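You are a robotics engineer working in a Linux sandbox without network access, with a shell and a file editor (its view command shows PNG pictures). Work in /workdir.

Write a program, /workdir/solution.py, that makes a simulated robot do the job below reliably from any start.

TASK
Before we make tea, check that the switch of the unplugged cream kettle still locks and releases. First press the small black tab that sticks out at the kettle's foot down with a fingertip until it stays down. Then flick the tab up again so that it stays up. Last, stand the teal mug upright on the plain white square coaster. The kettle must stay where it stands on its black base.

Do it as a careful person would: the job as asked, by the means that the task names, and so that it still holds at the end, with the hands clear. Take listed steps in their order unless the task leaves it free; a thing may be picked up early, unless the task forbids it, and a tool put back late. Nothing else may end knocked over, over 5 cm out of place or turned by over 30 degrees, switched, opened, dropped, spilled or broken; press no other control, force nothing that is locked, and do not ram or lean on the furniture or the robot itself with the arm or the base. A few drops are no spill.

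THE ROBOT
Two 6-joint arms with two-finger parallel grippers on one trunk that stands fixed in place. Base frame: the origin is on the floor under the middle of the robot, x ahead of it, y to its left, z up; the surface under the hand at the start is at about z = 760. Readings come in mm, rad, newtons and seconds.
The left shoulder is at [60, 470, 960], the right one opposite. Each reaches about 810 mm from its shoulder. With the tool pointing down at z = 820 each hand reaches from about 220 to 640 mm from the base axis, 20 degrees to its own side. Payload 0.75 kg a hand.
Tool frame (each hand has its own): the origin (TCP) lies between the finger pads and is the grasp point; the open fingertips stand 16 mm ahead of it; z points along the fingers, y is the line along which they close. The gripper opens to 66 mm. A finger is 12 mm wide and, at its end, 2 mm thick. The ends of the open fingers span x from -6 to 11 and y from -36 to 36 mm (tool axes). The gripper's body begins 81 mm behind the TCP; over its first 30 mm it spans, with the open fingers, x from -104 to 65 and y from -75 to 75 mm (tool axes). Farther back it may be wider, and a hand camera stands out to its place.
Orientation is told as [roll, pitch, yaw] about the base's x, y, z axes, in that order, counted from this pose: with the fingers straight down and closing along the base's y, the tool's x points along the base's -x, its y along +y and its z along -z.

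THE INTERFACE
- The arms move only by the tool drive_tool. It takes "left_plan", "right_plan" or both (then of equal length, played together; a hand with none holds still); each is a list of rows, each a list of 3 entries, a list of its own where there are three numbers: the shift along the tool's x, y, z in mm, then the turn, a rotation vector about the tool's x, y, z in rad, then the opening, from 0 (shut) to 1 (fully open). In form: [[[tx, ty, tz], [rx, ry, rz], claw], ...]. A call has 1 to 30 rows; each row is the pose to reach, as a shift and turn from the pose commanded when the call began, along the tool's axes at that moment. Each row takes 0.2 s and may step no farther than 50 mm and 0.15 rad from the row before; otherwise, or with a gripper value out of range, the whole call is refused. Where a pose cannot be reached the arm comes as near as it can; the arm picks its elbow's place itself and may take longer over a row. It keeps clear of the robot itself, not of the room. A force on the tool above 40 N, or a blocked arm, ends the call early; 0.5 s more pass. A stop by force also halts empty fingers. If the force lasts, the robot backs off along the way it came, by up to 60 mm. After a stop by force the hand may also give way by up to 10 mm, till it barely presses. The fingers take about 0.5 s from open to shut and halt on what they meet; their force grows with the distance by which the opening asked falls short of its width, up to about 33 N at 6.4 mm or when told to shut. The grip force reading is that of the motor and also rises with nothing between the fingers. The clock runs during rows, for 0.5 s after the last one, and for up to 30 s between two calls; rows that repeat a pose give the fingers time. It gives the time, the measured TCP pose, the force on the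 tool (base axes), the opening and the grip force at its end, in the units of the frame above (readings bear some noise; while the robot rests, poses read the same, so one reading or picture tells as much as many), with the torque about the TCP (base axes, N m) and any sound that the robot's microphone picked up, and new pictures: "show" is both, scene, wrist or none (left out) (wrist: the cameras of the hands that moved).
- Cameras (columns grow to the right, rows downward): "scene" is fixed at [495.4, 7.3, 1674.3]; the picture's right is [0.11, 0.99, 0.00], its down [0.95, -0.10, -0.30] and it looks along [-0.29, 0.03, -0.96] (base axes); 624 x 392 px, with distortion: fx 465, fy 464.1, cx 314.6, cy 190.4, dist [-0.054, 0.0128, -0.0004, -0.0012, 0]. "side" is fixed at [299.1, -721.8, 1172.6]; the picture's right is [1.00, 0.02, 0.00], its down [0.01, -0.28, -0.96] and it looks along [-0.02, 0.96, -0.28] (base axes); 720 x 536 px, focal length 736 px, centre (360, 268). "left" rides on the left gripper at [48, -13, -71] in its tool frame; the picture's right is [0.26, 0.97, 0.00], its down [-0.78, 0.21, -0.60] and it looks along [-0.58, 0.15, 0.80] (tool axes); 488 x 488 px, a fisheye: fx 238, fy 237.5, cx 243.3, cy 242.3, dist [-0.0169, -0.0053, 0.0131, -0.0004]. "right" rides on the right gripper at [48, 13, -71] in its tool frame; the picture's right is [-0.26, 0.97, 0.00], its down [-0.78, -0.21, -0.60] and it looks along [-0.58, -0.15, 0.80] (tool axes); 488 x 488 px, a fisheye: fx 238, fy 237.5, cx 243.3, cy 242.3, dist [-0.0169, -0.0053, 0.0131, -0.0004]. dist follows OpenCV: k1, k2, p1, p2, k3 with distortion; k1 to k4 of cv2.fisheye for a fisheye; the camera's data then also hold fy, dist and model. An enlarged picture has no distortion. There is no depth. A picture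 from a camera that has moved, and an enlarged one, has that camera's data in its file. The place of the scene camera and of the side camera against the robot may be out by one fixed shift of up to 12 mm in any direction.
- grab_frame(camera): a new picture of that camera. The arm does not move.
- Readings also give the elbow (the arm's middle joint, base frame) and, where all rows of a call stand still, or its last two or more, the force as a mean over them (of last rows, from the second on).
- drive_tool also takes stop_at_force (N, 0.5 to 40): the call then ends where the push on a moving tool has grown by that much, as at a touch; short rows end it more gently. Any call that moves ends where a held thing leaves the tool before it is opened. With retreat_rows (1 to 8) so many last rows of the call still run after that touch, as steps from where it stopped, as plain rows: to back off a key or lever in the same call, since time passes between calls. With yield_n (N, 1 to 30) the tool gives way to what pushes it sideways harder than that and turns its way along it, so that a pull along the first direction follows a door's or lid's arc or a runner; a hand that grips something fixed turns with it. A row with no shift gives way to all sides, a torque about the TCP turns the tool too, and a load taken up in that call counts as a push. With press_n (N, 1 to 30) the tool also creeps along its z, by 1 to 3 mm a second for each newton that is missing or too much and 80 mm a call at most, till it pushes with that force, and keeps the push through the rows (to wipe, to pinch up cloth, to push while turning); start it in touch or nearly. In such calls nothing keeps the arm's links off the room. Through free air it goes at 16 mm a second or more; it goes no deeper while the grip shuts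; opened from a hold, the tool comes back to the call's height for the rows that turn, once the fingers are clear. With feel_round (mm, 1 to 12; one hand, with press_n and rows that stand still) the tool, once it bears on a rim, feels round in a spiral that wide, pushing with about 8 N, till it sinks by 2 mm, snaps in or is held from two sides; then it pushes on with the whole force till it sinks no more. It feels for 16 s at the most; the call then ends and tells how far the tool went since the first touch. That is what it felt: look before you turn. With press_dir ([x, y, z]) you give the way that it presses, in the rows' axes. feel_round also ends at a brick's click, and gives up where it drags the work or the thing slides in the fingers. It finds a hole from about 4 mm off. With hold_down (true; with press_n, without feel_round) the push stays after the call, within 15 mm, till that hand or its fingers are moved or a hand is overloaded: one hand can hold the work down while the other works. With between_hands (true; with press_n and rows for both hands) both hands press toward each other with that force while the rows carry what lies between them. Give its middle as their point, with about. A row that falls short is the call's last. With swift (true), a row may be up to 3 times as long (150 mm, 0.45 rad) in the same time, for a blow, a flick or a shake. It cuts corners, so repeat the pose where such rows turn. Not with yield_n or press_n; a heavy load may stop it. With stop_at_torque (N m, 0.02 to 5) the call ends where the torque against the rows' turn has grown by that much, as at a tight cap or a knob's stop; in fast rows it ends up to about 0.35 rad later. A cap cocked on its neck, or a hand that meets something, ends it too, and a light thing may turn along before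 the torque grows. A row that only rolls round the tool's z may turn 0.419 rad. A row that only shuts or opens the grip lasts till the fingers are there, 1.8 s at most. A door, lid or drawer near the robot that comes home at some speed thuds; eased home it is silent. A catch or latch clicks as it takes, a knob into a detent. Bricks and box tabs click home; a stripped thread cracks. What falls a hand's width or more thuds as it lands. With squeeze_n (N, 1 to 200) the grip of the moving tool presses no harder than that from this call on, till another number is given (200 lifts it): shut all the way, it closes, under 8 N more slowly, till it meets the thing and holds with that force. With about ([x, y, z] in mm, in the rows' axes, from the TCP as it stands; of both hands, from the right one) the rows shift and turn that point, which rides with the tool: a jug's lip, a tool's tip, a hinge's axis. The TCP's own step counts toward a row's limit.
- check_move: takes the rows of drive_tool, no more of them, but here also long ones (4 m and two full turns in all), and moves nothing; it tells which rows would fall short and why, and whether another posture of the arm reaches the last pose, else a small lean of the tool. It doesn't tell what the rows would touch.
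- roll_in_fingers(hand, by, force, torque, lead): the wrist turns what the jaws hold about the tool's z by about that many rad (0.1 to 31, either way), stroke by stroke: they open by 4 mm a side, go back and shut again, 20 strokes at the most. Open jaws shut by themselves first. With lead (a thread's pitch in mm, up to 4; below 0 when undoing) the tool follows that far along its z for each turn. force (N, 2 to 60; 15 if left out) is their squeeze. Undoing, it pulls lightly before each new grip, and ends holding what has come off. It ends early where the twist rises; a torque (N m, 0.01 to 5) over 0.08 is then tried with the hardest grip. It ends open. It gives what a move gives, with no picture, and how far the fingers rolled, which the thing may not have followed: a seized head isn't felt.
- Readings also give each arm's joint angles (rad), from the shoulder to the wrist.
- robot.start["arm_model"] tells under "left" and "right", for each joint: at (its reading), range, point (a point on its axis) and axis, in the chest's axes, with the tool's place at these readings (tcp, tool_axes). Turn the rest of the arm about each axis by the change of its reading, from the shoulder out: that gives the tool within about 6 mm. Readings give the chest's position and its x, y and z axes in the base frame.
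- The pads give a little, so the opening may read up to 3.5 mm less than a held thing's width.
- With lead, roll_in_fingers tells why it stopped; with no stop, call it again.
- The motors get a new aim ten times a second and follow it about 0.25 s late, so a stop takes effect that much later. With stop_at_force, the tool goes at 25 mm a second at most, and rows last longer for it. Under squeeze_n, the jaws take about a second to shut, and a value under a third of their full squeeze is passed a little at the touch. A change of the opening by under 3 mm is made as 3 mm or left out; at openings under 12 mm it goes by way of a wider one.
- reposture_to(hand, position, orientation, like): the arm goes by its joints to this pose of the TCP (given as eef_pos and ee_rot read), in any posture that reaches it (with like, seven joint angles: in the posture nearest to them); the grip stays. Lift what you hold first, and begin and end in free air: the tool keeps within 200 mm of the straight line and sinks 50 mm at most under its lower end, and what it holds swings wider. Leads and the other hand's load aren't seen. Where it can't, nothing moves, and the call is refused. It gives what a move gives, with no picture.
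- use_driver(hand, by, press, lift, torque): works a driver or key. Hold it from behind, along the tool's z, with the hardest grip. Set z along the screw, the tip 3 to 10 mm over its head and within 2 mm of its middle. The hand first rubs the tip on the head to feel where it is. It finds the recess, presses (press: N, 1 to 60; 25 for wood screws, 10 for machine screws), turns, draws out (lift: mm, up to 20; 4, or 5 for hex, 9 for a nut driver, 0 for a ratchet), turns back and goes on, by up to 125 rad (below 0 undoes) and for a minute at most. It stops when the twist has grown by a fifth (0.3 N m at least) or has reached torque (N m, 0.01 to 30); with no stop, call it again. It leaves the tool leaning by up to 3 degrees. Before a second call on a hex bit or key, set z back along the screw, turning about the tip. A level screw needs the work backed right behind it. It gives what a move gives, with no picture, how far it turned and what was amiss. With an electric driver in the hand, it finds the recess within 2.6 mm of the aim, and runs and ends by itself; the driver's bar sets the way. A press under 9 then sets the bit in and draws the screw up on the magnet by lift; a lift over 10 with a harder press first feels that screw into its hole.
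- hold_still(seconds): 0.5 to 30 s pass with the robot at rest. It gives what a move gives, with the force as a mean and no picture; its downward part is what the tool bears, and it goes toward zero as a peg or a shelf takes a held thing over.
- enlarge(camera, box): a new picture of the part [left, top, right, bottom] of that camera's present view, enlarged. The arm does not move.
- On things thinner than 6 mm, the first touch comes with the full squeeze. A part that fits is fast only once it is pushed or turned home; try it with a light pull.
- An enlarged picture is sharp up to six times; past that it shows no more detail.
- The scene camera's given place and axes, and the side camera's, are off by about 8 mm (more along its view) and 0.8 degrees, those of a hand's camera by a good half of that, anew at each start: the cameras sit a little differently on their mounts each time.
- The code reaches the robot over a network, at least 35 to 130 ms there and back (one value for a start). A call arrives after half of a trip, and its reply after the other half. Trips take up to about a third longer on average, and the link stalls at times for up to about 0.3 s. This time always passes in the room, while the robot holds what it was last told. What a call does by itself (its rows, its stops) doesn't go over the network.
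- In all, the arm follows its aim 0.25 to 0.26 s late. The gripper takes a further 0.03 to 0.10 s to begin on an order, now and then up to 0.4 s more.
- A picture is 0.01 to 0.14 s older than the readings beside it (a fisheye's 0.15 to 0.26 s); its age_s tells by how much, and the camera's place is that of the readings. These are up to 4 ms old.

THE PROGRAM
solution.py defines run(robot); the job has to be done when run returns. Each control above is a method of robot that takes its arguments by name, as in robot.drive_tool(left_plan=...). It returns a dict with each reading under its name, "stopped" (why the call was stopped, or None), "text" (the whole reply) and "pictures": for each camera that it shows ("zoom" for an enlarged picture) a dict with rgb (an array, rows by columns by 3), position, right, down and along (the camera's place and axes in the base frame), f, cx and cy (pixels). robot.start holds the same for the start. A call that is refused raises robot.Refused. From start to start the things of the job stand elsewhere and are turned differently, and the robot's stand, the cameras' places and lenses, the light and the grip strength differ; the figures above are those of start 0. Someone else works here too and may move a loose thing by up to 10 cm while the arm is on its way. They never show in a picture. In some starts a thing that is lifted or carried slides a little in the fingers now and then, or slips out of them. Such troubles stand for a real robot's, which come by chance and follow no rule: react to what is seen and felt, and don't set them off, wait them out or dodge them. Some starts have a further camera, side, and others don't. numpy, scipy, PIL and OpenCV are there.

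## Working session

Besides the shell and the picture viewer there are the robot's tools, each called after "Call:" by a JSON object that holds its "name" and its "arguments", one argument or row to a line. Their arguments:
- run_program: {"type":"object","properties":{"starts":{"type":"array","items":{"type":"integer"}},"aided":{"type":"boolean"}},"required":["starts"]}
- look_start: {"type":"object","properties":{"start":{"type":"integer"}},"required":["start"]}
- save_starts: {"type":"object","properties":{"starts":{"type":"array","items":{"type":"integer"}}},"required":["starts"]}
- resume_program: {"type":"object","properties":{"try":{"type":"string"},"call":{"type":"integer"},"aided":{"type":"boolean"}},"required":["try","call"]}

Start 0 reads:
t: 0.0
left_eef_pos: [373.7, 188.6, 1028.0]
left_ee_rot: [0.009, 0.008, 0.0]
left_force: [-0.1, 0.3, -0.4]
left_torque: [-0.01, -0.01, -0.01]
left_gripper_width: 65.9
left_gripper_force: 0.1
left_joint angles: [0.731, 0.222, 0.0, 1.388, 0.0, 1.545, 0.73]
left_elbow: [152.1, 386.8, 1239.8]
right_eef_pos: [276.6, -87.9, 1081.8]
right_ee_rot: [-0.01, 0.004, 0.0]
right_force: [0.8, 0.6, 0.0]
right_torque: [-0.03, 0.02, 0.01]
right_gripper_width: 65.9
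right_gripper_force: 0.0
right_joint angles: [1.056, 0.302, 0.0, 1.091, 0.0, 1.759, 1.054]
right_elbow: [132.1, -343.0, 1229.0]
chest position: [0.0, 0.0, 960.1]
chest axes: [[1.0, 0.0, 0.0], [0.0, 1.0, 0.0], [0.0, 0.0, 1.0]]
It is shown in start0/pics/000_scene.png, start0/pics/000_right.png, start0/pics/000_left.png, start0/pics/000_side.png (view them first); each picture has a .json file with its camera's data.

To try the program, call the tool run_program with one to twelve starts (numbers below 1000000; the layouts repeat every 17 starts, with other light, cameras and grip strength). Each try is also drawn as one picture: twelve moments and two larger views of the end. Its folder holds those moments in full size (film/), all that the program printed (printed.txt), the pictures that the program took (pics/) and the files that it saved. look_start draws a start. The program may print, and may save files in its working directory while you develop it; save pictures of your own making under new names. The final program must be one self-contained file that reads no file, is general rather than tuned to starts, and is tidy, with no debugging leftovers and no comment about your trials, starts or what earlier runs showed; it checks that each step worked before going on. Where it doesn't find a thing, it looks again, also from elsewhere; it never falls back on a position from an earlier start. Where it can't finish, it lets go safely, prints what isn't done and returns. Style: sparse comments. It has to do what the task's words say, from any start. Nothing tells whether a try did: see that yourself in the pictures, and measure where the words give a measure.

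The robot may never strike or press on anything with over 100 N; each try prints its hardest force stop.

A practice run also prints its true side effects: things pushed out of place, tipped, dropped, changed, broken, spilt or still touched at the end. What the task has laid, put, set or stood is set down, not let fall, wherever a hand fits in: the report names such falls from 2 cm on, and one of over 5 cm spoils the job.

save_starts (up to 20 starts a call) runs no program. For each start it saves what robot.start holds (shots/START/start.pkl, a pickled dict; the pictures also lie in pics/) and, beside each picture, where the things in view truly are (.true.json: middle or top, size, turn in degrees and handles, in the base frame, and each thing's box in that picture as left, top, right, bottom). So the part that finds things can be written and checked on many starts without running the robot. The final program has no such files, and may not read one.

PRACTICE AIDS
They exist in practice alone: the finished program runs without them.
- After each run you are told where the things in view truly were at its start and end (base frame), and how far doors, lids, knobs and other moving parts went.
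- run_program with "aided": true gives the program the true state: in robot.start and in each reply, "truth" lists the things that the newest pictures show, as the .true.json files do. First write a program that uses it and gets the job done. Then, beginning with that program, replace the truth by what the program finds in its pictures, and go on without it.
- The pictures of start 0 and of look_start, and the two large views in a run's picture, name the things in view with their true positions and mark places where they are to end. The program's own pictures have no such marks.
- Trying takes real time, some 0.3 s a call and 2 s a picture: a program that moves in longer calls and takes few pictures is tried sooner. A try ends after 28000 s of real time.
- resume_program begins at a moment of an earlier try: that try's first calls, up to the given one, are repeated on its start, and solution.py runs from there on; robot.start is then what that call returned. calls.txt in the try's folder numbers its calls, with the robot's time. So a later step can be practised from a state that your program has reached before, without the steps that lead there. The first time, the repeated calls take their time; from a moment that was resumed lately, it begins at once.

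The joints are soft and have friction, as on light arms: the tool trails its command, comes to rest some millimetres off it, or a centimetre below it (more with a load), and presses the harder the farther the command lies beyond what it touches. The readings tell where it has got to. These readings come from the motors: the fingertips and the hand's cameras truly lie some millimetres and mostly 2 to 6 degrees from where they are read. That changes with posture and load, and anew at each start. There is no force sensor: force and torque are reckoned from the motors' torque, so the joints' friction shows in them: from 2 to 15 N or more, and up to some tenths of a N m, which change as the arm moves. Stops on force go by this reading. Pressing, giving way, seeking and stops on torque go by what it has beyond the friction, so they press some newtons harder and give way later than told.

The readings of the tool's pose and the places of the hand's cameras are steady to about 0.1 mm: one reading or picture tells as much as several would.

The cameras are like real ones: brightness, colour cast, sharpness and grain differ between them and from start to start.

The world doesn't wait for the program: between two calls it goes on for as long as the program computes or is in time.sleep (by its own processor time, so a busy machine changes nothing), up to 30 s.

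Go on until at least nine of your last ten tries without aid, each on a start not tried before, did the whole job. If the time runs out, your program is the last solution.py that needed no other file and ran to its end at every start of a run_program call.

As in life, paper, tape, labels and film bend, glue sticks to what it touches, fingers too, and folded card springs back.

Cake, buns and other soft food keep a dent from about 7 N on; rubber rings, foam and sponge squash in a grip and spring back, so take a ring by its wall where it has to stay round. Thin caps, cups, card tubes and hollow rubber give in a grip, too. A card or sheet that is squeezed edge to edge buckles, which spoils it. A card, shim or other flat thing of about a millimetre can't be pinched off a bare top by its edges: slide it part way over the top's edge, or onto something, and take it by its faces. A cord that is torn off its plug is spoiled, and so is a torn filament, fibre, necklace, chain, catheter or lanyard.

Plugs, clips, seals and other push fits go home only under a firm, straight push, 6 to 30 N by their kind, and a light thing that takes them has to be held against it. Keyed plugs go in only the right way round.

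```bash
cd /workdir; ls -laR . | head -50; cat start0/pics/*.json; nproc; python3 -c "import cv2, scipy, numpy; print(cv2.__version__, scipy.__version__, numpy.__version__)"
```

```text
.:
total 16
drwxr-xr-x  4 agent agent 4096 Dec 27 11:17 .
drwxr-xr-x 22 root  root  4096 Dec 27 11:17 ..
drwxr-xr-x  2 agent agent 4096 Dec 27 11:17 pics
drwxr-xr-x  3 agent agent 4096 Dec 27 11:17 start0

./pics:
total 8
drwxr-xr-x 2 agent agent 4096 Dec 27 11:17 .
drwxr-xr-x 4 agent agent 4096 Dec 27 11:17 ..

./start0:
total 12
drwxr-xr-x 3 agent agent 4096 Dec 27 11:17 .
drwxr-xr-x 4 agent agent 4096 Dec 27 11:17 ..
drwxr-xr-x 2 agent agent 4096 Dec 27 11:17 pics

./start0/pics:
total 1612
drwxr-xr-x 2 agent agent   4096 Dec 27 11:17 .
drwxr-xr-x 3 agent agent   4096 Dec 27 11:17 ..
-rw-r--r-- 1 agent agent    273 Jan  1  1970 000_left.json
-rw-r--r-- 1 agent agent 310387 Jan  1  1970 000_left.png
-rw-r--r-- 1 agent agent    274 Jan  1  1970 000_right.json
-rw-r--r-- 1 agent agent 355442 Jan  1  1970 000_right.png
-rw-r--r-- 1 agent agent    271 Jan  1  1970 000_scene.json
-rw-r--r-- 1 agent agent 375177 Jan  1  1970 000_scene.png
-rw-r--r-- 1 agent agent    194 Jan  1  1970 000_side.json
-rw-r--r-- 1 agent agent 581009 Jan  1  1970 000_side.png
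{"position": [326.4, 176.3, 1099.6], "right": [-0.2568, 0.9664, 0.0112], "down": [0.7812, 0.2007, 0.5912], "along": [0.569, 0.1605, -0.8065], "f": 238.0, "cx": 243.3, "cy": 242.3, "fy": 237.5, "dist": [-0.0169, -0.0053, 0.0131, -0.0004], "model": "fisheye", "age_s": 0.173}{"position": [228.9, -74.4, 1151.9], "right": [0.254, 0.9671, -0.0109], "down": [0.7792, -0.198, 0.5947], "along": [0.5729, -0.1596, -0.8039], "f": 238.0, "cx": 243.3, "cy": 242.3, "fy": 237.5, "dist": [-0.0169, -0.0053, 0.0131, -0.0004], "model": "fisheye", "age_s": 0.166}{"position": [495.4, 7.3, 1674.3], "right": [0.1092, 0.994, 0.0], "down": [0.9496, -0.1044, -0.2955], "along": [-0.2937, 0.0323, -0.9553], "f": 465.0, "cx": 314.6, "cy": 190.4, "fy": 464.1, "dist": [-0.054, 0.0128, -0.0004, -0.0012, 0], "model": "radial", "age_s": 0.043}{"position": [299.1, -721.8, 1172.6], "right": [0.9998, 0.0197, 0.0], "down": [0.0055, -0.2765, -0.961], "along": [-0.019, 0.9608, -0.2766], "f": 736.3, "cx": 360.0, "cy": 268.0, "age_s": 0.086}2
4.12.0 1.16.1 2.3.5
```

View /workdir/start0/pics/000_scene.png

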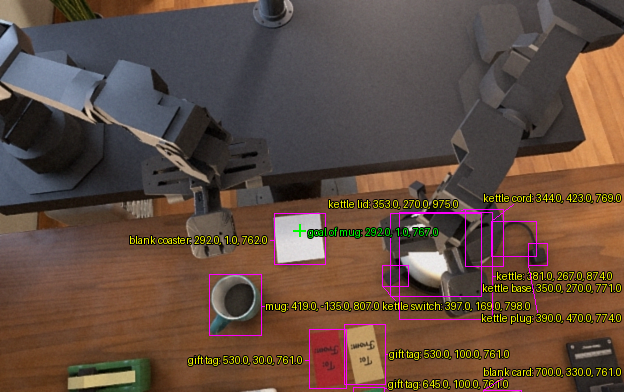

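View /workdir/start0/pics/000_right.png

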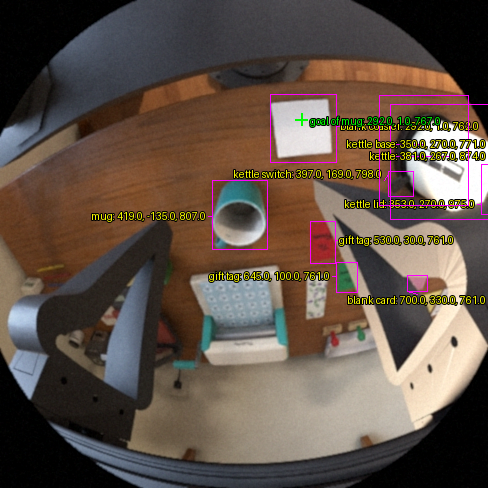

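View /workdir/start0/pics/000_left.png

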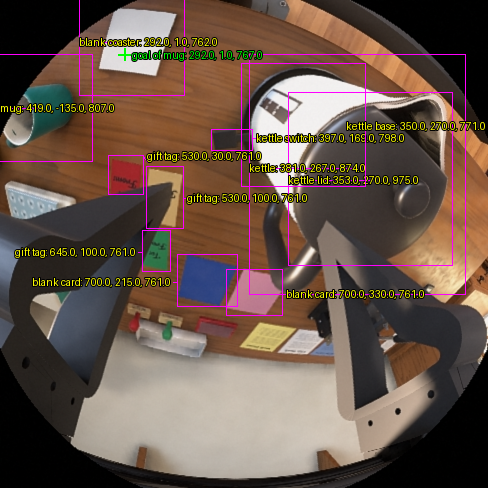

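View /workdir/start0/pics/000_side.png

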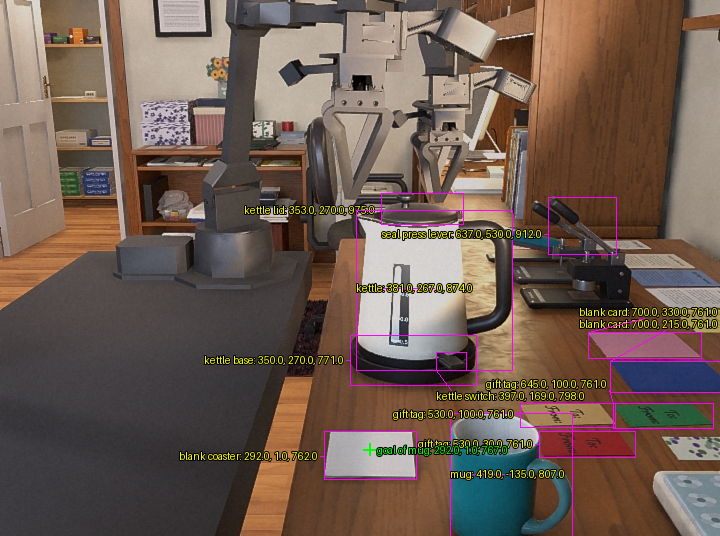

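Call:
{"name": "save_starts", "arguments": {
  "starts": [0,1,2,3,4,5,6,7,8,9,10,11,12,13,14,15,16]
}}

```text
shots/0: start.pkl, pics/000_scene.true.json, pics/000_right.true.json, pics/000_left.true.json, pics/000_side.true.json
shots/1: start.pkl, pics/000_scene.true.json, pics/000_right.true.json, pics/000_left.true.json, pics/000_side.true.json
shots/2: start.pkl, pics/000_scene.true.json, pics/000_right.true.json, pics/000_left.true.json, pics/000_side.true.json
shots/3: start.pkl, pics/000_scene.true.json, pics/000_right.true.json, pics/000_left.true.json, pics/000_side.true.json
shots/4: start.pkl, pics/000_scene.true.json, pics/000_right.true.json, pics/000_left.true.json, pics/000_side.true.json
shots/5: start.pkl, pics/000_scene.true.json, pics/000_right.true.json, pics/000_left.true.json, pics/000_side.true.json
shots/6: start.pkl, pics/000_scene.true.json, pics/000_right.true.json, pics/000_left.true.json, pics/000_side.true.json
shots/7: start.pkl, pics/000_scene.true.json, pics/000_right.true.json, pics/000_left.true.json, pics/000_side.true.json
shots/8: start.pkl, pics/000_scene.true.json, pics/000_right.true.json, pics/000_left.true.json, pics/000_side.true.json
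shots/9: start.pkl, pics/000_scene.true.json, pics/000_right.true.json, pics/000_left.true.json, pics/000_side.true.json
shots/10: start.pkl, pics/000_scene.true.json, pics/000_right.true.json, pics/000_left.true.json, pics/000_side.true.json
shots/11: start.pkl, pics/000_scene.true.json, pics/000_right.true.json, pics/000_left.true.json, pics/000_side.true.json
shots/12: start.pkl, pics/000_scene.true.json, pics/000_right.true.json, pics/000_left.true.json, pics/000_side.true.json
shots/13: start.pkl, pics/000_scene.true.json, pics/000_right.true.json, pics/000_left.true.json, pics/000_side.true.json
shots/14: start.pkl, pics/000_scene.true.json, pics/000_right.true.json, pics/000_left.true.json, pics/000_side.true.json
shots/15: start.pkl, pics/000_scene.true.json, pics/000_right.true.json, pics/000_left.true.json, pics/000_side.true.json
shots/16: start.pkl, pics/000_scene.true.json, pics/000_right.true.json, pics/000_left.true.json, pics/000_side.true.json
```

```bash
cd /workdir; ls -la shots/0 shots/0/pics; cat shots/0/pics/000_scene.true.json; echo; python3 -c "
import pickle
d=pickle.load(open('shots/0/start.pkl','rb'))
for k,v in d.items():
    if k=='pictures':
        for c,p in v.items(): print(c,{a:(b.shape if a=='rgb' else b) for a,b in p.items()})
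    else: print(k,':',v)
"
```

```text
shots/0:
total 3260
drwxr-xr-x  3 agent agent    4096 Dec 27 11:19 .
drwxr-xr-x 19 agent agent    4096 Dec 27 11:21 ..
drwxr-xr-x  2 agent agent    4096 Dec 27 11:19 pics
-rw-r--r--  1 agent agent 3325752 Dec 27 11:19 start.pkl

shots/0/pics:
total 1652
drwxr-xr-x 2 agent agent   4096 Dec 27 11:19 .
drwxr-xr-x 3 agent agent   4096 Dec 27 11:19 ..
-rw-r--r-- 1 agent agent    273 Jan  1  1970 000_left.json
-rw-r--r-- 1 agent agent 307257 Jan  1  1970 000_left.png
-rw-r--r-- 1 agent agent   2612 Jan  1  1970 000_left.true.json
-rw-r--r-- 1 agent agent    274 Jan  1  1970 000_right.json
-rw-r--r-- 1 agent agent 362181 Jan  1  1970 000_right.png
-rw-r--r-- 1 agent agent   2560 Jan  1  1970 000_right.true.json
-rw-r--r-- 1 agent agent    271 Jan  1  1970 000_scene.json
-rw-r--r-- 1 agent agent 378658 Jan  1  1970 000_scene.png
-rw-r--r-- 1 agent agent   2649 Jan  1  1970 000_scene.true.json
-rw-r--r-- 1 agent agent    194 Jan  1  1970 000_side.json
-rw-r--r-- 1 agent agent 592183 Jan  1  1970 000_side.png
-rw-r--r-- 1 agent agent   2649 Jan  1  1970 000_side.true.json
{"time_s": 0.0, "things": [{"name": "kettle switch", "centre": [397.0, 169.0, 798.0], "handles": [[399.0, 164.0, 802.0]], "moves": "turns", "axis": [0.91, 0.42, 0.0], "pivot": [380.0, 204.0, 798.0], "now": 0.0, "shut_open": [0.0, 14.0], "box": [382, 265, 408, 286]}, {"name": "mug", "centre": [419.0, -135.0, 807.0], "size": [116.0, 78.0, 95.0], "yaw": -41.0, "tilt": 0, "foot_top_z": [760.0, 855.0], "handles": [[459.0, -170.0, 815.0]], "box": [209, 274, 261, 335]}, {"name": "blank coaster", "centre": [292.0, 1.0, 762.0], "size": [95.0, 95.0, 4.0], "yaw": 0.0, "tilt": 0, "foot_top_z": [760.0, 764.0], "box": [274, 213, 325, 264]}, {"name": "kettle lid", "centre": [353.0, 270.0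, 975.0], "handles": [[337.0, 271.0, 998.0]], "moves": "turns", "axis": [0.09, 1.0, 0.0], "pivot": [411.0, 265.0, 975.0], "now": -0.0, "shut_open": [0.0, 82.0], "box": [465, 209, 503, 266]}, {"name": "kettle", "centre": [381.0, 267.0, 874.0], "size": [219.0, 156.0, 196.0], "yaw": -5.0, "tilt": 0, "foot_top_z": [776.0, 972.0], "handles": [[475.0, 259.0, 889.0]], "box": [399, 212, 492, 319]}, {"name": "kettle base", "centre": [350.0, 270.0, 771.0], "size": [179.0, 179.0, 23.0], "yaw": -5.0, "tilt": 0, "foot_top_z": [760.0, 783.0], "box": [390, 213, 481, 296]}, {"name": "gift tag", "centre": [530.0, 100.0, 761.0], "size": [55.0, 100.0, 1.0], "yaw": -86.0, "tilt": 0, "foot_top_z": [760.0, 761.0], "box": [344, 324, 385, 384]}, {"name": "gift tag", "centre": [530.0, 30.0, 761.0], "size": [55.0, 100.0, 1.0], "yaw": -88.0, "tilt": 0, "foot_top_z": [760.0, 761.0], "box": [309, 329, 346, 388]}, {"name": "kettle cord", "centre": [344.0, 423.0, 769.0], "corners": [[376.0, 356.0, 769.0], [366.0, 470.0, 777.0], [322.0, 458.0, 771.0], [376.0, 356.0, 769.0]], "top_z": 777.0, "box": [491, 221, 536, 256]}, {"name": "kettle plug", "centre": [390.0, 470.0, 774.0], "size": [26.0, 30.0, 28.0], "yaw": -90.0, "tilt": 0, "foot_top_z": [760.0, 788.0], "box": [528, 243, 547, 265]}, {"name": "gift tag", "centre": [645.0, 100.0, 761.0], "size": [55.0, 100.0, 1.0], "yaw": -85.0, "tilt": 0, "foot_top_z": [760.0, 761.0], "box": [353, 387, 384, 398]}, {"name": "blank card", "centre": [700.0, 215.0, 761.0], "size": [100.0, 135.0, 1.0], "yaw": -89.0, "tilt": 0, "foot_top_z": [760.0, 761.0]}, {"name": "blank card", "centre": [700.0, 330.0, 761.0], "size": [100.0, 135.0, 1.0], "yaw": -89.0, "tilt": 0, "foot_top_z": [760.0, 761.0], "box": [483, 390, 521, 397]}, {"name": "seal press lever", "centre": [637.0,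 530.0, 912.0], "handles": [[619.0, 530.0, 927.0]], "moves": "turns", "axis": [0.0, -1.0, 0.0], "pivot": [715.0, 530.0, 847.0], "now": -0.0, "shut_open": [0.0, 38.0]}]}
stopped : None
text : t: 0.0
left_eef_pos: [373.7, 188.6, 1028.0]
left_ee_rot: [0.009, 0.008, 0.0]
left_force: [-0.1, 0.3, -0.4]
left_torque: [-0.01, -0.01, -0.01]
left_gripper_width: 65.9
left_gripper_force: 0.1
left_joint angles: [0.731, 0.222, 0.0, 1.388, 0.0, 1.545, 0.73]
left_elbow: [152.1, 386.8, 1239.8]
right_eef_pos: [276.6, -87.9, 1081.8]
right_ee_rot: [-0.01, 0.004, 0.0]
right_force: [0.8, 0.6, 0.0]
right_torque: [-0.03, 0.02, 0.01]
right_gripper_width: 65.9
right_gripper_force: 0.0
right_joint angles: [1.056, 0.302, 0.0, 1.091, 0.0, 1.759, 1.054]
right_elbow: [132.1, -343.0, 1229.0]
chest position: [0.0, 0.0, 960.1]
chest axes: [[1.0, 0.0, 0.0], [0.0, 1.0, 0.0], [0.0, 0.0, 1.0]]
t : 0.0
left_eef_pos : [373.7, 188.6, 1028.0]
left_ee_rot : [0.009, 0.008, 0.0]
left_force : [-0.1, 0.3, -0.4]
left_torque : [-0.01, -0.01, -0.01]
left_gripper_width : 65.9
left_gripper_force : 0.1
left_joint angles : [0.731, 0.222, 0.0, 1.388, 0.0, 1.545, 0.73]
left_elbow : [152.1, 386.8, 1239.8]
right_eef_pos : [276.6, -87.9, 1081.8]
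right_ee_rot : [-0.01, 0.004, 0.0]
right_force : [0.8, 0.6, 0.0]
right_torque : [-0.03, 0.02, 0.01]
right_gripper_width : 65.9
right_gripper_force : 0.0
right_joint angles : [1.056, 0.302, 0.0, 1.091, 0.0, 1.759, 1.054]
right_elbow : [132.1, -343.0, 1229.0]
chest position : [0.0, 0.0, 960.1]
chest axes : [[1.0, 0.0, 0.0], [0.0, 1.0, 0.0], [0.0, 0.0, 1.0]]
scene {'position': array([ 495.4,    7.3, 1674.3]), 'right': array([0.1092, 0.994 , 0.    ]), 'down': array([ 0.9496, -0.1044, -0.2955]), 'along': array([-0.2937,  0.0323, -0.9553]), 'f': 465.0, 'cx': 314.6, 'cy': 190.4, 'fy': 464.1, 'dist': array([-0.054 ,  0.0128, -0.0004, -0.0012,  0.    ]), 'model': 'radial', 'age_s': 0.043, 'rgb': (392, 624, 3)}
right {'position': array([ 228.9,  -74.4, 1151.9]), 'right': array([ 0.254 ,  0.9671, -0.0109]), 'down': array([ 0.7792, -0.198 ,  0.5947]), 'along': array([ 0.5729, -0.1596, -0.8039]), 'f': 238.0, 'cx': 243.3, 'cy': 242.3, 'fy': 237.5, 'dist': array([-0.0169, -0.0053,  0.0131, -0.0004]), 'model': 'fisheye', 'age_s': 0.166, 'rgb': (488, 488, 3)}
left {'position': array([ 326.4,  176.3, 1099.6]), 'right': array([-0.2568,  0.9664,  0.0112]), 'down': array([0.7812, 0.2007, 0.5912]), 'along': array([ 0.569 ,  0.1605, -0.8065]), 'f': 238.0, 'cx': 243.3, 'cy': 242.3, 'fy': 237.5, 'dist': array([-0.0169, -0.0053,  0.0131, -0.0004]), 'model': 'fisheye', 'age_s': 0.173, 'rgb': (488, 488, 3)}
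side {'position': array([ 299.1, -721.8, 1172.6]), 'right': array([0.9998, 0.0197, 0.    ]), 'down': array([ 0.0055, -0.2765, -0.961 ]), 'along': array([-0.019 ,  0.9608, -0.2766]), 'f': 736.3, 'cx': 360.0, 'cy': 268.0, 'age_s': 0.086, 'rgb': (536, 720, 3)}
arm_model : {'left': {'at': [0.73147, 0.22201, 0.0, 1.38823, 0.0, 1.54409, 0.73025], 'range': [[-3.05433, 3.05433], [-1.81514, 1.22173], [0.0, 0.0], [0.03491, 3.10669], [-3.05433, 3.05433], [-1.8326, 2.19911], [-3.05433, 3.05433]], 'point': [[60.0, 470.0, -48.0], [60.0, 470.0, 0.0], [60.0, 470.0, 0.0], [152.4, 387.1, 279.5], [301.1, 253.6, 271.6], [375.5, 186.9, 267.7], [374.5, 187.7, 163.0]], 'axis': [[0.0, 0.0, -1.0], [0.6679, 0.7442, 0.0], [0.0, 0.0, 0.0], [0.6679, 0.7442, 0.0], [-0.7437, 0.6674, 0.0394], [0.6679, 0.7442, 0.0], [0.0094, -0.0085, 0.9999]], 'slides': [False, False, False, False, False, False, False], 'tcp': [373.7, 188.5, 68.0], 'tool_axes': [[-1.0, 0.0004, 0.0086], [0.0004, 1.0, 0.0085], [-0.0086, 0.0085, -0.9999]]}, 'right': {'at': [1.05558, 0.30281, 0.0, 1.09083, -0.00087, 1.75929, 1.054], 'range': [[-3.05433, 3.05433], [-1.81514, 1.22173], [0.0, 0.0], [0.03491, 3.10669], [-3.05433, 3.05433], [-1.8326, 2.19911], [-3.05433, 3.05433]], 'point': [[60.0, -470.0, -48.1], [60.0, -470.0, 0.0], [60.0, -470.0, 0.0], [132.1, -342.7, 268.6], [229.1, -171.4, 303.9], [277.6, -85.7, 321.5], [277.0, -86.8, 216.7]], 'axis': [[0.0, 0.0, 1.0], [-0.8702, 0.4927, 0.0], [0.0, 0.0, 0.0], [-0.8702, 0.4927, 0.0], [0.4849, 0.8566, 0.1763], [-0.8702, 0.4928, -0.0008], [-0.0049, -0.0102, -0.9999]], 'slides': [False, False, False, False, False, False, False], 'tcp': [276.7, -87.8, 121.7], 'tool_axes': [[-1.0, -0.0006, 0.0041], [-0.0007, 0.9999, -0.0102], [-0.0041, -0.0102, -0.9999]]}}
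```

```bash
cd /workdir; cat > summ.py <<'E'
import json,pickle,sys,glob,numpy as np
for s in sorted(int(p.split('/')[1]) for p in glob.glob('shots/*')):
    d=pickle.load(open(f'shots/{s}/start.pkl','rb'))
    T={}
    for c in d['pictures']:
        for t in json.load(open(f'shots/{s}/pics/000_{c}.true.json'))['things']:
            T.setdefault(t['name'],t)
    print(s,list(d['pictures']),'L',d['left_eef_pos'],'R',d['right_eef_pos'],'chest',d['chest position'], 'sh', d['arm_model']['left']['point'][1])
    for n in ['kettle','kettle base','kettle switch','mug','blank coaster']:
        t=T.get(n)
        if t: print('   ',n,{k:v for k,v in t.items() if k not in('name','box','moves','tilt')})
    print('    others',[n for n in T if not n.startswith('kettle') and n not in('mug','blank coaster')])
E
python3 summ.py
```

```text
0 ['scene', 'right', 'left', 'side'] L [373.7, 188.6, 1028.0] R [276.6, -87.9, 1081.8] chest [0.0, 0.0, 960.1] sh [60.0, 470.0, 0.0]
    kettle {'centre': [381.0, 267.0, 874.0], 'size': [219.0, 156.0, 196.0], 'yaw': -5.0, 'foot_top_z': [776.0, 972.0], 'handles': [[475.0, 259.0, 889.0]]}
    kettle base {'centre': [350.0, 270.0, 771.0], 'size': [179.0, 179.0, 23.0], 'yaw': -5.0, 'foot_top_z': [760.0, 783.0]}
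    kettle switch {'centre': [397.0, 169.0, 798.0], 'handles': [[399.0, 164.0, 802.0]], 'axis': [0.91, 0.42, 0.0], 'pivot': [380.0, 204.0, 798.0], 'now': 0.0, 'shut_open': [0.0, 14.0]}
    mug {'centre': [419.0, -135.0, 807.0], 'size': [116.0, 78.0, 95.0], 'yaw': -41.0, 'foot_top_z': [760.0, 855.0], 'handles': [[459.0, -170.0, 815.0]]}
    blank coaster {'centre': [292.0, 1.0, 762.0], 'size': [95.0, 95.0, 4.0], 'yaw': 0.0, 'foot_top_z': [760.0, 764.0]}
    others ['gift tag', 'blank card', 'seal press lever']
1 ['scene', 'right', 'left', 'side'] L [314.0, 164.4, 1093.2] R [323.8, -142.3, 1028.0] chest [0.1, -0.1, 959.9] sh [60.0, 470.0, 0.0]
    kettle {'centre': [431.0, 217.0, 874.0], 'size': [219.0, 156.0, 196.0], 'yaw': -5.0, 'foot_top_z': [776.0, 972.0], 'handles': [[525.0, 209.0, 889.0]]}
    kettle base {'centre': [400.0, 220.0, 771.0], 'size': [179.0, 179.0, 23.0], 'yaw': -5.0, 'foot_top_z': [760.0, 783.0]}
    kettle switch {'centre': [447.0, 119.0, 798.0], 'handles': [[449.0, 114.0, 802.0]], 'axis': [0.91, 0.42, 0.0], 'pivot': [430.0, 154.0, 798.0], 'now': 0.0, 'shut_open': [0.0, 14.0]}
    mug {'centre': [474.0, -110.0, 807.0], 'size': [116.0, 78.0, 95.0], 'yaw': -73.0, 'foot_top_z': [760.0, 855.0], 'handles': [[490.0, -161.0, 815.0]]}
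    blank coaster {'centre': [305.0, -26.0, 762.0], 'size': [95.0, 95.0, 4.0], 'yaw': -160.0, 'foot_top_z': [760.0, 764.0]}
    others ['gift tag']
2 ['scene', 'right', 'left', 'side'] L [312.1, 167.2, 1086.1] R [345.3, -77.1, 1026.6] chest [0.0, 0.0, 960.0] sh [60.0, 470.0, 0.0]
    kettle {'centre': [431.0, 267.0, 874.0], 'size': [219.0, 156.0, 196.0], 'yaw': -5.0, 'foot_top_z': [776.0, 972.0], 'handles': [[525.0, 259.0, 889.0]]}
    kettle base {'centre': [400.0, 270.0, 771.0], 'size': [179.0, 179.0, 23.0], 'yaw': -5.0, 'foot_top_z': [760.0, 783.0]}
    kettle switch {'centre': [447.0, 169.0, 798.0], 'handles': [[449.0, 164.0, 802.0]], 'axis': [0.91, 0.42, 0.0], 'pivot': [430.0, 204.0, 798.0], 'now': 0.0, 'shut_open': [0.0, 14.0]}
    mug {'centre': [504.0, -96.0, 807.0], 'size': [116.0, 78.0, 95.0], 'yaw': -17.0, 'foot_top_z': [760.0, 855.0], 'handles': [[555.0, -112.0, 815.0]]}
    blank coaster {'centre': [338.0, -41.0, 762.0], 'size': [95.0, 95.0, 4.0], 'yaw': -10.0, 'foot_top_z': [760.0, 764.0]}
    others ['gift tag', 'embosser plate']
3 ['scene', 'right', 'left', 'side'] L [344.2, 238.0, 1067.9] R [331.8, -123.6, 1055.1] chest [-0.1, -0.1, 960.0] sh [60.0, 470.0, 0.0]
    kettle {'centre': [431.0, 267.0, 874.0], 'size': [219.0, 156.0, 196.0], 'yaw': -5.0, 'foot_top_z': [776.0, 972.0], 'handles': [[525.0, 259.0, 889.0]]}
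    kettle base {'centre': [400.0, 270.0, 771.0], 'size': [179.0, 179.0, 23.0], 'yaw': -5.0, 'foot_top_z': [760.0, 783.0]}
    kettle switch {'centre': [447.0, 169.0, 798.0], 'handles': [[449.0, 164.0, 802.0]], 'axis': [0.91, 0.42, 0.0], 'pivot': [430.0, 204.0, 798.0], 'now': 0.0, 'shut_open': [0.0, 14.0]}
    mug {'centre': [437.0, -126.0, 807.0], 'size': [116.0, 78.0, 95.0], 'yaw': 177.0, 'foot_top_z': [760.0, 855.0], 'handles': [[384.0, -123.0, 815.0]]}
    blank coaster {'centre': [421.0, 2.0, 762.0], 'size': [95.0, 95.0, 4.0], 'yaw': -70.0, 'foot_top_z': [760.0, 764.0]}
    others ['gift tag', 'tape dispenser']
4 ['scene', 'right', 'left', 'side'] L [365.7, 203.2, 1028.0] R [277.8, -82.0, 1059.9] chest [-0.0, -0.1, 959.9] sh [60.0, 470.0, 0.0]
    kettle {'centre': [381.0, 267.0, 874.0], 'size': [219.0, 156.0, 196.0], 'yaw': -5.0, 'foot_top_z': [776.0, 972.0], 'handles': [[475.0, 259.0, 889.0]]}
    kettle base {'centre': [350.0, 270.0, 771.0], 'size': [179.0, 179.0, 23.0], 'yaw': -5.0, 'foot_top_z': [760.0, 783.0]}
    kettle switch {'centre': [397.0, 169.0, 798.0], 'handles': [[399.0, 164.0, 802.0]], 'axis': [0.91, 0.42, 0.0], 'pivot': [380.0, 204.0, 798.0], 'now': 0.0, 'shut_open': [0.0, 14.0]}
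    mug {'centre': [415.0, -125.0, 807.0], 'size': [116.0, 78.0, 95.0], 'yaw': 41.0, 'foot_top_z': [760.0, 855.0], 'handles': [[455.0, -90.0, 815.0]]}
    blank coaster {'centre': [268.0, -67.0, 762.0], 'size': [95.0, 95.0, 4.0], 'yaw': 89.0, 'foot_top_z': [760.0, 764.0]}
    others ['gift tag', 'blank card', 'seal press lever']
5 ['scene', 'right', 'left', 'side'] L [329.6, 129.8, 1053.7] R [267.7, -111.4, 1068.0] chest [0.1, 0.2, 960.1] sh [60.0, 470.0, 0.0]
    kettle {'centre': [431.0, 217.0, 874.0], 'size': [219.0, 156.0, 196.0], 'yaw': -5.0, 'foot_top_z': [776.0, 972.0], 'handles': [[525.0, 209.0, 889.0]]}
    kettle base {'centre': [400.0, 220.0, 771.0], 'size': [179.0, 179.0, 23.0], 'yaw': -5.0, 'foot_top_z': [760.0, 783.0]}
    kettle switch {'centre': [447.0, 119.0, 798.0], 'handles': [[449.0, 114.0, 802.0]], 'axis': [0.91, 0.42, 0.0], 'pivot': [430.0, 154.0, 798.0], 'now': 0.0, 'shut_open': [0.0, 14.0]}
    mug {'centre': [534.0, -156.0, 807.0], 'size': [116.0, 78.0, 95.0], 'yaw': -130.0, 'foot_top_z': [760.0, 855.0], 'handles': [[499.0, -197.0, 815.0]]}
    blank coaster {'centre': [426.0, -13.0, 762.0], 'size': [95.0, 95.0, 4.0], 'yaw': 94.0, 'foot_top_z': [760.0, 764.0]}
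    others ['gift tag']
6 ['scene', 'right', 'left', 'side'] L [403.7, 400.8, 1060.8] R [347.4, -67.5, 1027.2] chest [-0.1, -0.1, 960.0] sh [60.0, 470.0, 0.0]
    kettle {'centre': [381.0, 267.0, 874.0], 'size': [219.0, 156.0, 196.0], 'yaw': -5.0, 'foot_top_z': [776.0, 972.0], 'handles': [[475.0, 259.0, 889.0]]}
    kettle base {'centre': [350.0, 270.0, 771.0], 'size': [179.0, 179.0, 23.0], 'yaw': -5.0, 'foot_top_z': [760.0, 783.0]}
    kettle switch {'centre': [397.0, 169.0, 798.0], 'handles': [[399.0, 164.0, 802.0]], 'axis': [0.91, 0.42, 0.0], 'pivot': [380.0, 204.0, 798.0], 'now': 0.0, 'shut_open': [0.0, 14.0]}
    mug {'centre': [406.0, 58.0, 807.0], 'size': [116.0, 78.0, 95.0], 'yaw': -1.0, 'foot_top_z': [760.0, 855.0], 'handles': [[460.0, 57.0, 815.0]]}
    blank coaster {'centre': [256.0, 40.0, 762.0], 'size': [95.0, 95.0, 4.0], 'yaw': 72.0, 'foot_top_z': [760.0, 764.0]}
    others ['seal press lever', 'gift tag', 'seal press ram', 'embosser plate', 'seal press', 'hole punch lever', 'blank card']
7 ['scene', 'right', 'left', 'side'] L [270.9, 104.3, 1089.5] R [327.9, -133.0, 1027.9] chest [0.0, -0.2, 959.9] sh [60.0, 470.0, 0.0]
    kettle {'centre': [431.0, 217.0, 874.0], 'size': [219.0, 156.0, 196.0], 'yaw': -5.0, 'foot_top_z': [776.0, 972.0], 'handles': [[525.0, 209.0, 889.0]]}
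    kettle base {'centre': [400.0, 220.0, 771.0], 'size': [179.0, 179.0, 23.0], 'yaw': -5.0, 'foot_top_z': [760.0, 783.0]}
    kettle switch {'centre': [447.0, 119.0, 798.0], 'handles': [[449.0, 114.0, 802.0]], 'axis': [0.91, 0.42, 0.0], 'pivot': [430.0, 154.0, 798.0], 'now': 0.0, 'shut_open': [0.0, 14.0]}
    mug {'centre': [390.0, -164.0, 807.0], 'size': [116.0, 78.0, 95.0], 'yaw': -13.0, 'foot_top_z': [760.0, 855.0], 'handles': [[443.0, -176.0, 815.0]]}
    blank coaster {'centre': [460.0, 37.0, 762.0], 'size': [95.0, 95.0, 4.0], 'yaw': -8.0, 'foot_top_z': [760.0, 764.0]}
    others ['gift tag']
8 ['scene', 'right', 'left', 'side'] L [371.7, 192.5, 1027.5] R [336.4, -110.7, 1028.1] chest [0.0, 0.2, 960.0] sh [60.0, 470.0, 0.0]
    kettle {'centre': [381.0, 167.0, 874.0], 'size': [219.0, 156.0, 196.0], 'yaw': -5.0, 'foot_top_z': [776.0, 972.0], 'handles': [[475.0, 159.0, 889.0]]}
    kettle base {'centre': [350.0, 170.0, 771.0], 'size': [179.0, 179.0, 23.0], 'yaw': -5.0, 'foot_top_z': [760.0, 783.0]}
    kettle switch {'centre': [397.0, 69.0, 798.0], 'handles': [[399.0, 64.0, 802.0]], 'axis': [0.91, 0.42, 0.0], 'pivot': [380.0, 104.0, 798.0], 'now': 0.0, 'shut_open': [0.0, 14.0]}
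    mug {'centre': [377.0, -71.0, 807.0], 'size': [116.0, 78.0, 95.0], 'yaw': -48.0, 'foot_top_z': [760.0, 855.0], 'handles': [[412.0, -111.0, 815.0]]}
    blank coaster {'centre': [255.0, -12.0, 762.0], 'size': [95.0, 95.0, 4.0], 'yaw': 6.0, 'foot_top_z': [760.0, 764.0]}
    others ['gift tag', 'seal press lever', 'card table left drawer', 'blank card', 'embosser plate']
9 ['scene', 'right', 'left', 'side'] L [267.0, 114.2, 1075.3] R [319.0, -153.8, 1028.6] chest [0.0, 0.1, 960.0] sh [60.0, 470.0, 0.0]
    kettle {'centre': [381.0, 217.0, 874.0], 'size': [219.0, 156.0, 196.0], 'yaw': -5.0, 'foot_top_z': [776.0, 972.0], 'handles': [[475.0, 209.0, 889.0]]}
    kettle base {'centre': [350.0, 220.0, 771.0], 'size': [179.0, 179.0, 23.0], 'yaw': -5.0, 'foot_top_z': [760.0, 783.0]}
    kettle switch {'centre': [397.0, 119.0, 798.0], 'handles': [[399.0, 114.0, 802.0]], 'axis': [0.91, 0.42, 0.0], 'pivot': [380.0, 154.0, 798.0], 'now': 0.0, 'shut_open': [0.0, 14.0]}
    mug {'centre': [448.0, -189.0, 807.0], 'size': [116.0, 78.0, 95.0], 'yaw': -143.0, 'foot_top_z': [760.0, 855.0], 'handles': [[405.0, -222.0, 815.0]]}
    blank coaster {'centre': [404.0, 12.0, 762.0], 'size': [95.0, 95.0, 4.0], 'yaw': 98.0, 'foot_top_z': [760.0, 764.0]}
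    others ['gift tag', 'embosser plate', 'tape dispenser']
10 ['scene', 'right', 'left', 'side'] L [269.9, 107.9, 1065.5] R [320.3, -151.3, 1028.3] chest [-0.1, 0.0, 960.0] sh [60.0, 470.0, 0.0]
    kettle {'centre': [381.0, 217.0, 874.0], 'size': [219.0, 156.0, 196.0], 'yaw': -5.0, 'foot_top_z': [776.0, 972.0], 'handles': [[475.0, 209.0, 889.0]]}
    kettle base {'centre': [350.0, 220.0, 771.0], 'size': [179.0, 179.0, 23.0], 'yaw': -5.0, 'foot_top_z': [760.0, 783.0]}
    kettle switch {'centre': [397.0, 119.0, 798.0], 'handles': [[399.0, 114.0, 802.0]], 'axis': [0.91, 0.42, 0.0], 'pivot': [380.0, 154.0, 798.0], 'now': 0.0, 'shut_open': [0.0, 14.0]}
    mug {'centre': [360.0, -147.0, 807.0], 'size': [116.0, 78.0, 95.0], 'yaw': -166.0, 'foot_top_z': [760.0, 855.0], 'handles': [[308.0, -160.0, 815.0]]}
    blank coaster {'centre': [288.0, -38.0, 762.0], 'size': [95.0, 95.0, 4.0], 'yaw': -169.0, 'foot_top_z': [760.0, 764.0]}
    others ['gift tag', 'embosser plate', 'tape dispenser']
11 ['scene', 'right', 'left', 'side'] L [372.9, 189.6, 1027.7] R [317.3, -157.2, 1076.0] chest [0.1, 0.1, 959.9] sh [60.0, 470.0, 0.0]
    kettle {'centre': [431.0, 217.0, 874.0], 'size': [219.0, 156.0, 196.0], 'yaw': -5.0, 'foot_top_z': [776.0, 972.0], 'handles': [[525.0, 209.0, 889.0]]}
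    kettle base {'centre': [400.0, 220.0, 771.0], 'size': [179.0, 179.0, 23.0], 'yaw': -5.0, 'foot_top_z': [760.0, 783.0]}
    kettle switch {'centre': [447.0, 119.0, 798.0], 'handles': [[449.0, 114.0, 802.0]], 'axis': [0.91, 0.42, 0.0], 'pivot': [430.0, 154.0, 798.0], 'now': 0.0, 'shut_open': [0.0, 14.0]}
    mug {'centre': [403.0, -165.0, 807.0], 'size': [116.0, 78.0, 95.0], 'yaw': -91.0, 'foot_top_z': [760.0, 855.0], 'handles': [[402.0, -218.0, 815.0]]}
    blank coaster {'centre': [409.0, -23.0, 762.0], 'size': [95.0, 95.0, 4.0], 'yaw': -85.0, 'foot_top_z': [760.0, 764.0]}
    others ['gift tag', 'seal press lever']
12 ['scene', 'right', 'left', 'side'] L [271.8, 101.8, 1077.0] R [334.5, -115.5, 1028.1] chest [-0.0, 0.0, 960.0] sh [60.0, 470.0, 0.0]
    kettle {'centre': [431.0, 217.0, 874.0], 'size': [219.0, 156.0, 196.0], 'yaw': -5.0, 'foot_top_z': [776.0, 972.0], 'handles': [[525.0, 209.0, 889.0]]}
    kettle base {'centre': [400.0, 220.0, 771.0], 'size': [179.0, 179.0, 23.0], 'yaw': -5.0, 'foot_top_z': [760.0, 783.0]}
    kettle switch {'centre': [447.0, 119.0, 798.0], 'handles': [[449.0, 114.0, 802.0]], 'axis': [0.91, 0.42, 0.0], 'pivot': [430.0, 154.0, 798.0], 'now': 0.0, 'shut_open': [0.0, 14.0]}
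    mug {'centre': [366.0, -177.0, 807.0], 'size': [116.0, 78.0, 95.0], 'yaw': -113.0, 'foot_top_z': [760.0, 855.0], 'handles': [[345.0, -227.0, 815.0]]}
    blank coaster {'centre': [392.0, -11.0, 762.0], 'size': [95.0, 95.0, 4.0], 'yaw': -164.0, 'foot_top_z': [760.0, 764.0]}
    others ['gift tag']
13 ['scene', 'right', 'left', 'side'] L [283.2, 64.5, 1070.7] R [313.1, -165.1, 1065.1] chest [0.0, -0.0, 960.0] sh [60.0, 470.0, 0.0]
    kettle {'centre': [431.0, 167.0, 874.0], 'size': [219.0, 156.0, 196.0], 'yaw': -5.0, 'foot_top_z': [776.0, 972.0], 'handles': [[525.0, 159.0, 889.0]]}
    kettle base {'centre': [400.0, 170.0, 771.0], 'size': [179.0, 179.0, 23.0], 'yaw': -5.0, 'foot_top_z': [760.0, 783.0]}
    kettle switch {'centre': [447.0, 69.0, 798.0], 'handles': [[449.0, 64.0, 802.0]], 'axis': [0.91, 0.42, 0.0], 'pivot': [430.0, 104.0, 798.0], 'now': 0.0, 'shut_open': [0.0, 14.0]}
    mug {'centre': [457.0, -92.0, 807.0], 'size': [116.0, 78.0, 95.0], 'yaw': -104.0, 'foot_top_z': [760.0, 855.0], 'handles': [[444.0, -144.0, 815.0]]}
    blank coaster {'centre': [331.0, -184.0, 762.0], 'size': [95.0, 95.0, 4.0], 'yaw': -51.0, 'foot_top_z': [760.0, 764.0]}
    others ['gift tag']
14 ['scene', 'right', 'left', 'side'] L [276.0, 89.8, 1059.6] R [306.8, -176.8, 1074.6] chest [0.0, 0.1, 959.9] sh [60.0, 470.0, 0.0]
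    kettle {'centre': [381.0, 167.0, 874.0], 'size': [219.0, 156.0, 196.0], 'yaw': -5.0, 'foot_top_z': [776.0, 972.0], 'handles': [[475.0, 159.0, 889.0]]}
    kettle base {'centre': [350.0, 170.0, 771.0], 'size': [179.0, 179.0, 23.0], 'yaw': -5.0, 'foot_top_z': [760.0, 783.0]}
    kettle switch {'centre': [397.0, 69.0, 798.0], 'handles': [[399.0, 64.0, 802.0]], 'axis': [0.91, 0.42, 0.0], 'pivot': [380.0, 104.0, 798.0], 'now': 0.0, 'shut_open': [0.0, 14.0]}
    mug {'centre': [441.0, -170.0, 807.0], 'size': [116.0, 78.0, 95.0], 'yaw': -50.0, 'foot_top_z': [760.0, 855.0], 'handles': [[475.0, -210.0, 815.0]]}
    blank coaster {'centre': [270.0, -26.0, 762.0], 'size': [95.0, 95.0, 4.0], 'yaw': 140.0, 'foot_top_z': [760.0, 764.0]}
    others ['gift tag']
15 ['scene', 'right', 'left', 'side'] L [312.1, 167.9, 1065.8] R [346.0, -71.9, 1026.6] chest [-0.1, -0.1, 960.0] sh [60.0, 470.0, 0.0]
    kettle {'centre': [381.0, 267.0, 874.0], 'size': [219.0, 156.0, 196.0], 'yaw': -5.0, 'foot_top_z': [776.0, 972.0], 'handles': [[475.0, 259.0, 889.0]]}
    kettle base {'centre': [350.0, 270.0, 771.0], 'size': [179.0, 179.0, 23.0], 'yaw': -5.0, 'foot_top_z': [760.0, 783.0]}
    kettle switch {'centre': [397.0, 169.0, 798.0], 'handles': [[399.0, 164.0, 802.0]], 'axis': [0.91, 0.42, 0.0], 'pivot': [380.0, 204.0, 798.0], 'now': 0.0, 'shut_open': [0.0, 14.0]}
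    mug {'centre': [477.0, -94.0, 807.0], 'size': [116.0, 78.0, 95.0], 'yaw': 162.0, 'foot_top_z': [760.0, 855.0], 'handles': [[426.0, -77.0, 815.0]]}
    blank coaster {'centre': [270.0, -14.0, 762.0], 'size': [95.0, 95.0, 4.0], 'yaw': 151.0, 'foot_top_z': [760.0, 764.0]}
    others ['gift tag', 'embosser plate', 'tape dispenser']
16 ['scene', 'right', 'left', 'side'] L [305.2, 180.4, 1099.1] R [339.1, -101.5, 1026.9] chest [0.1, -0.1, 959.9] sh [60.0, 470.0, 0.0]
    kettle {'centre': [381.0, 267.0, 874.0], 'size': [219.0, 156.0, 196.0], 'yaw': -5.0, 'foot_top_z': [776.0, 972.0], 'handles': [[475.0, 259.0, 889.0]]}
    kettle base {'centre': [350.0, 270.0, 771.0], 'size': [179.0, 179.0, 23.0], 'yaw': -5.0, 'foot_top_z': [760.0, 783.0]}
    kettle switch {'centre': [397.0, 169.0, 798.0], 'handles': [[399.0, 164.0, 802.0]], 'axis': [0.91, 0.42, 0.0], 'pivot': [380.0, 204.0, 798.0], 'now': 0.0, 'shut_open': [0.0, 14.0]}
    mug {'centre': [350.0, -110.0, 807.0], 'size': [116.0, 78.0, 95.0], 'yaw': -145.0, 'foot_top_z': [760.0, 855.0], 'handles': [[306.0, -141.0, 815.0]]}
    blank coaster {'centre': [359.0, 42.0, 762.0], 'size': [95.0, 95.0, 4.0], 'yaw': 4.0, 'foot_top_z': [760.0, 764.0]}
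    others ['gift tag', 'embosser plate', 'tape dispenser']
```

```bash
cd /workdir; python3 -c "
from PIL import Image
import glob
for cam,cols,name in [('scene',3,'m_scene')]:
    ims=[Image.open(f'shots/{s}/pics/000_{cam}.png') for s in range(17)]
    print([i.size for i in ims])
    for k in range(2):
        sub=ims[k*9:(k+1)*9]
        w,h=624,392
        M=Image.new('RGB',(w*3,h*3))
        for i,im in enumerate(sub): M.paste(im,((i%3)*w,(i//3)*h))
        M.save(f'pics/{name}{k}.png')
"
```

```text
[(624, 392), (624, 392), (624, 392), (624, 392), (624, 392), (624, 392), (624, 392), (624, 392), (624, 392), (624, 392), (624, 392), (624, 392), (624, 392), (624, 392), (624, 392), (624, 392), (624, 392)]
```

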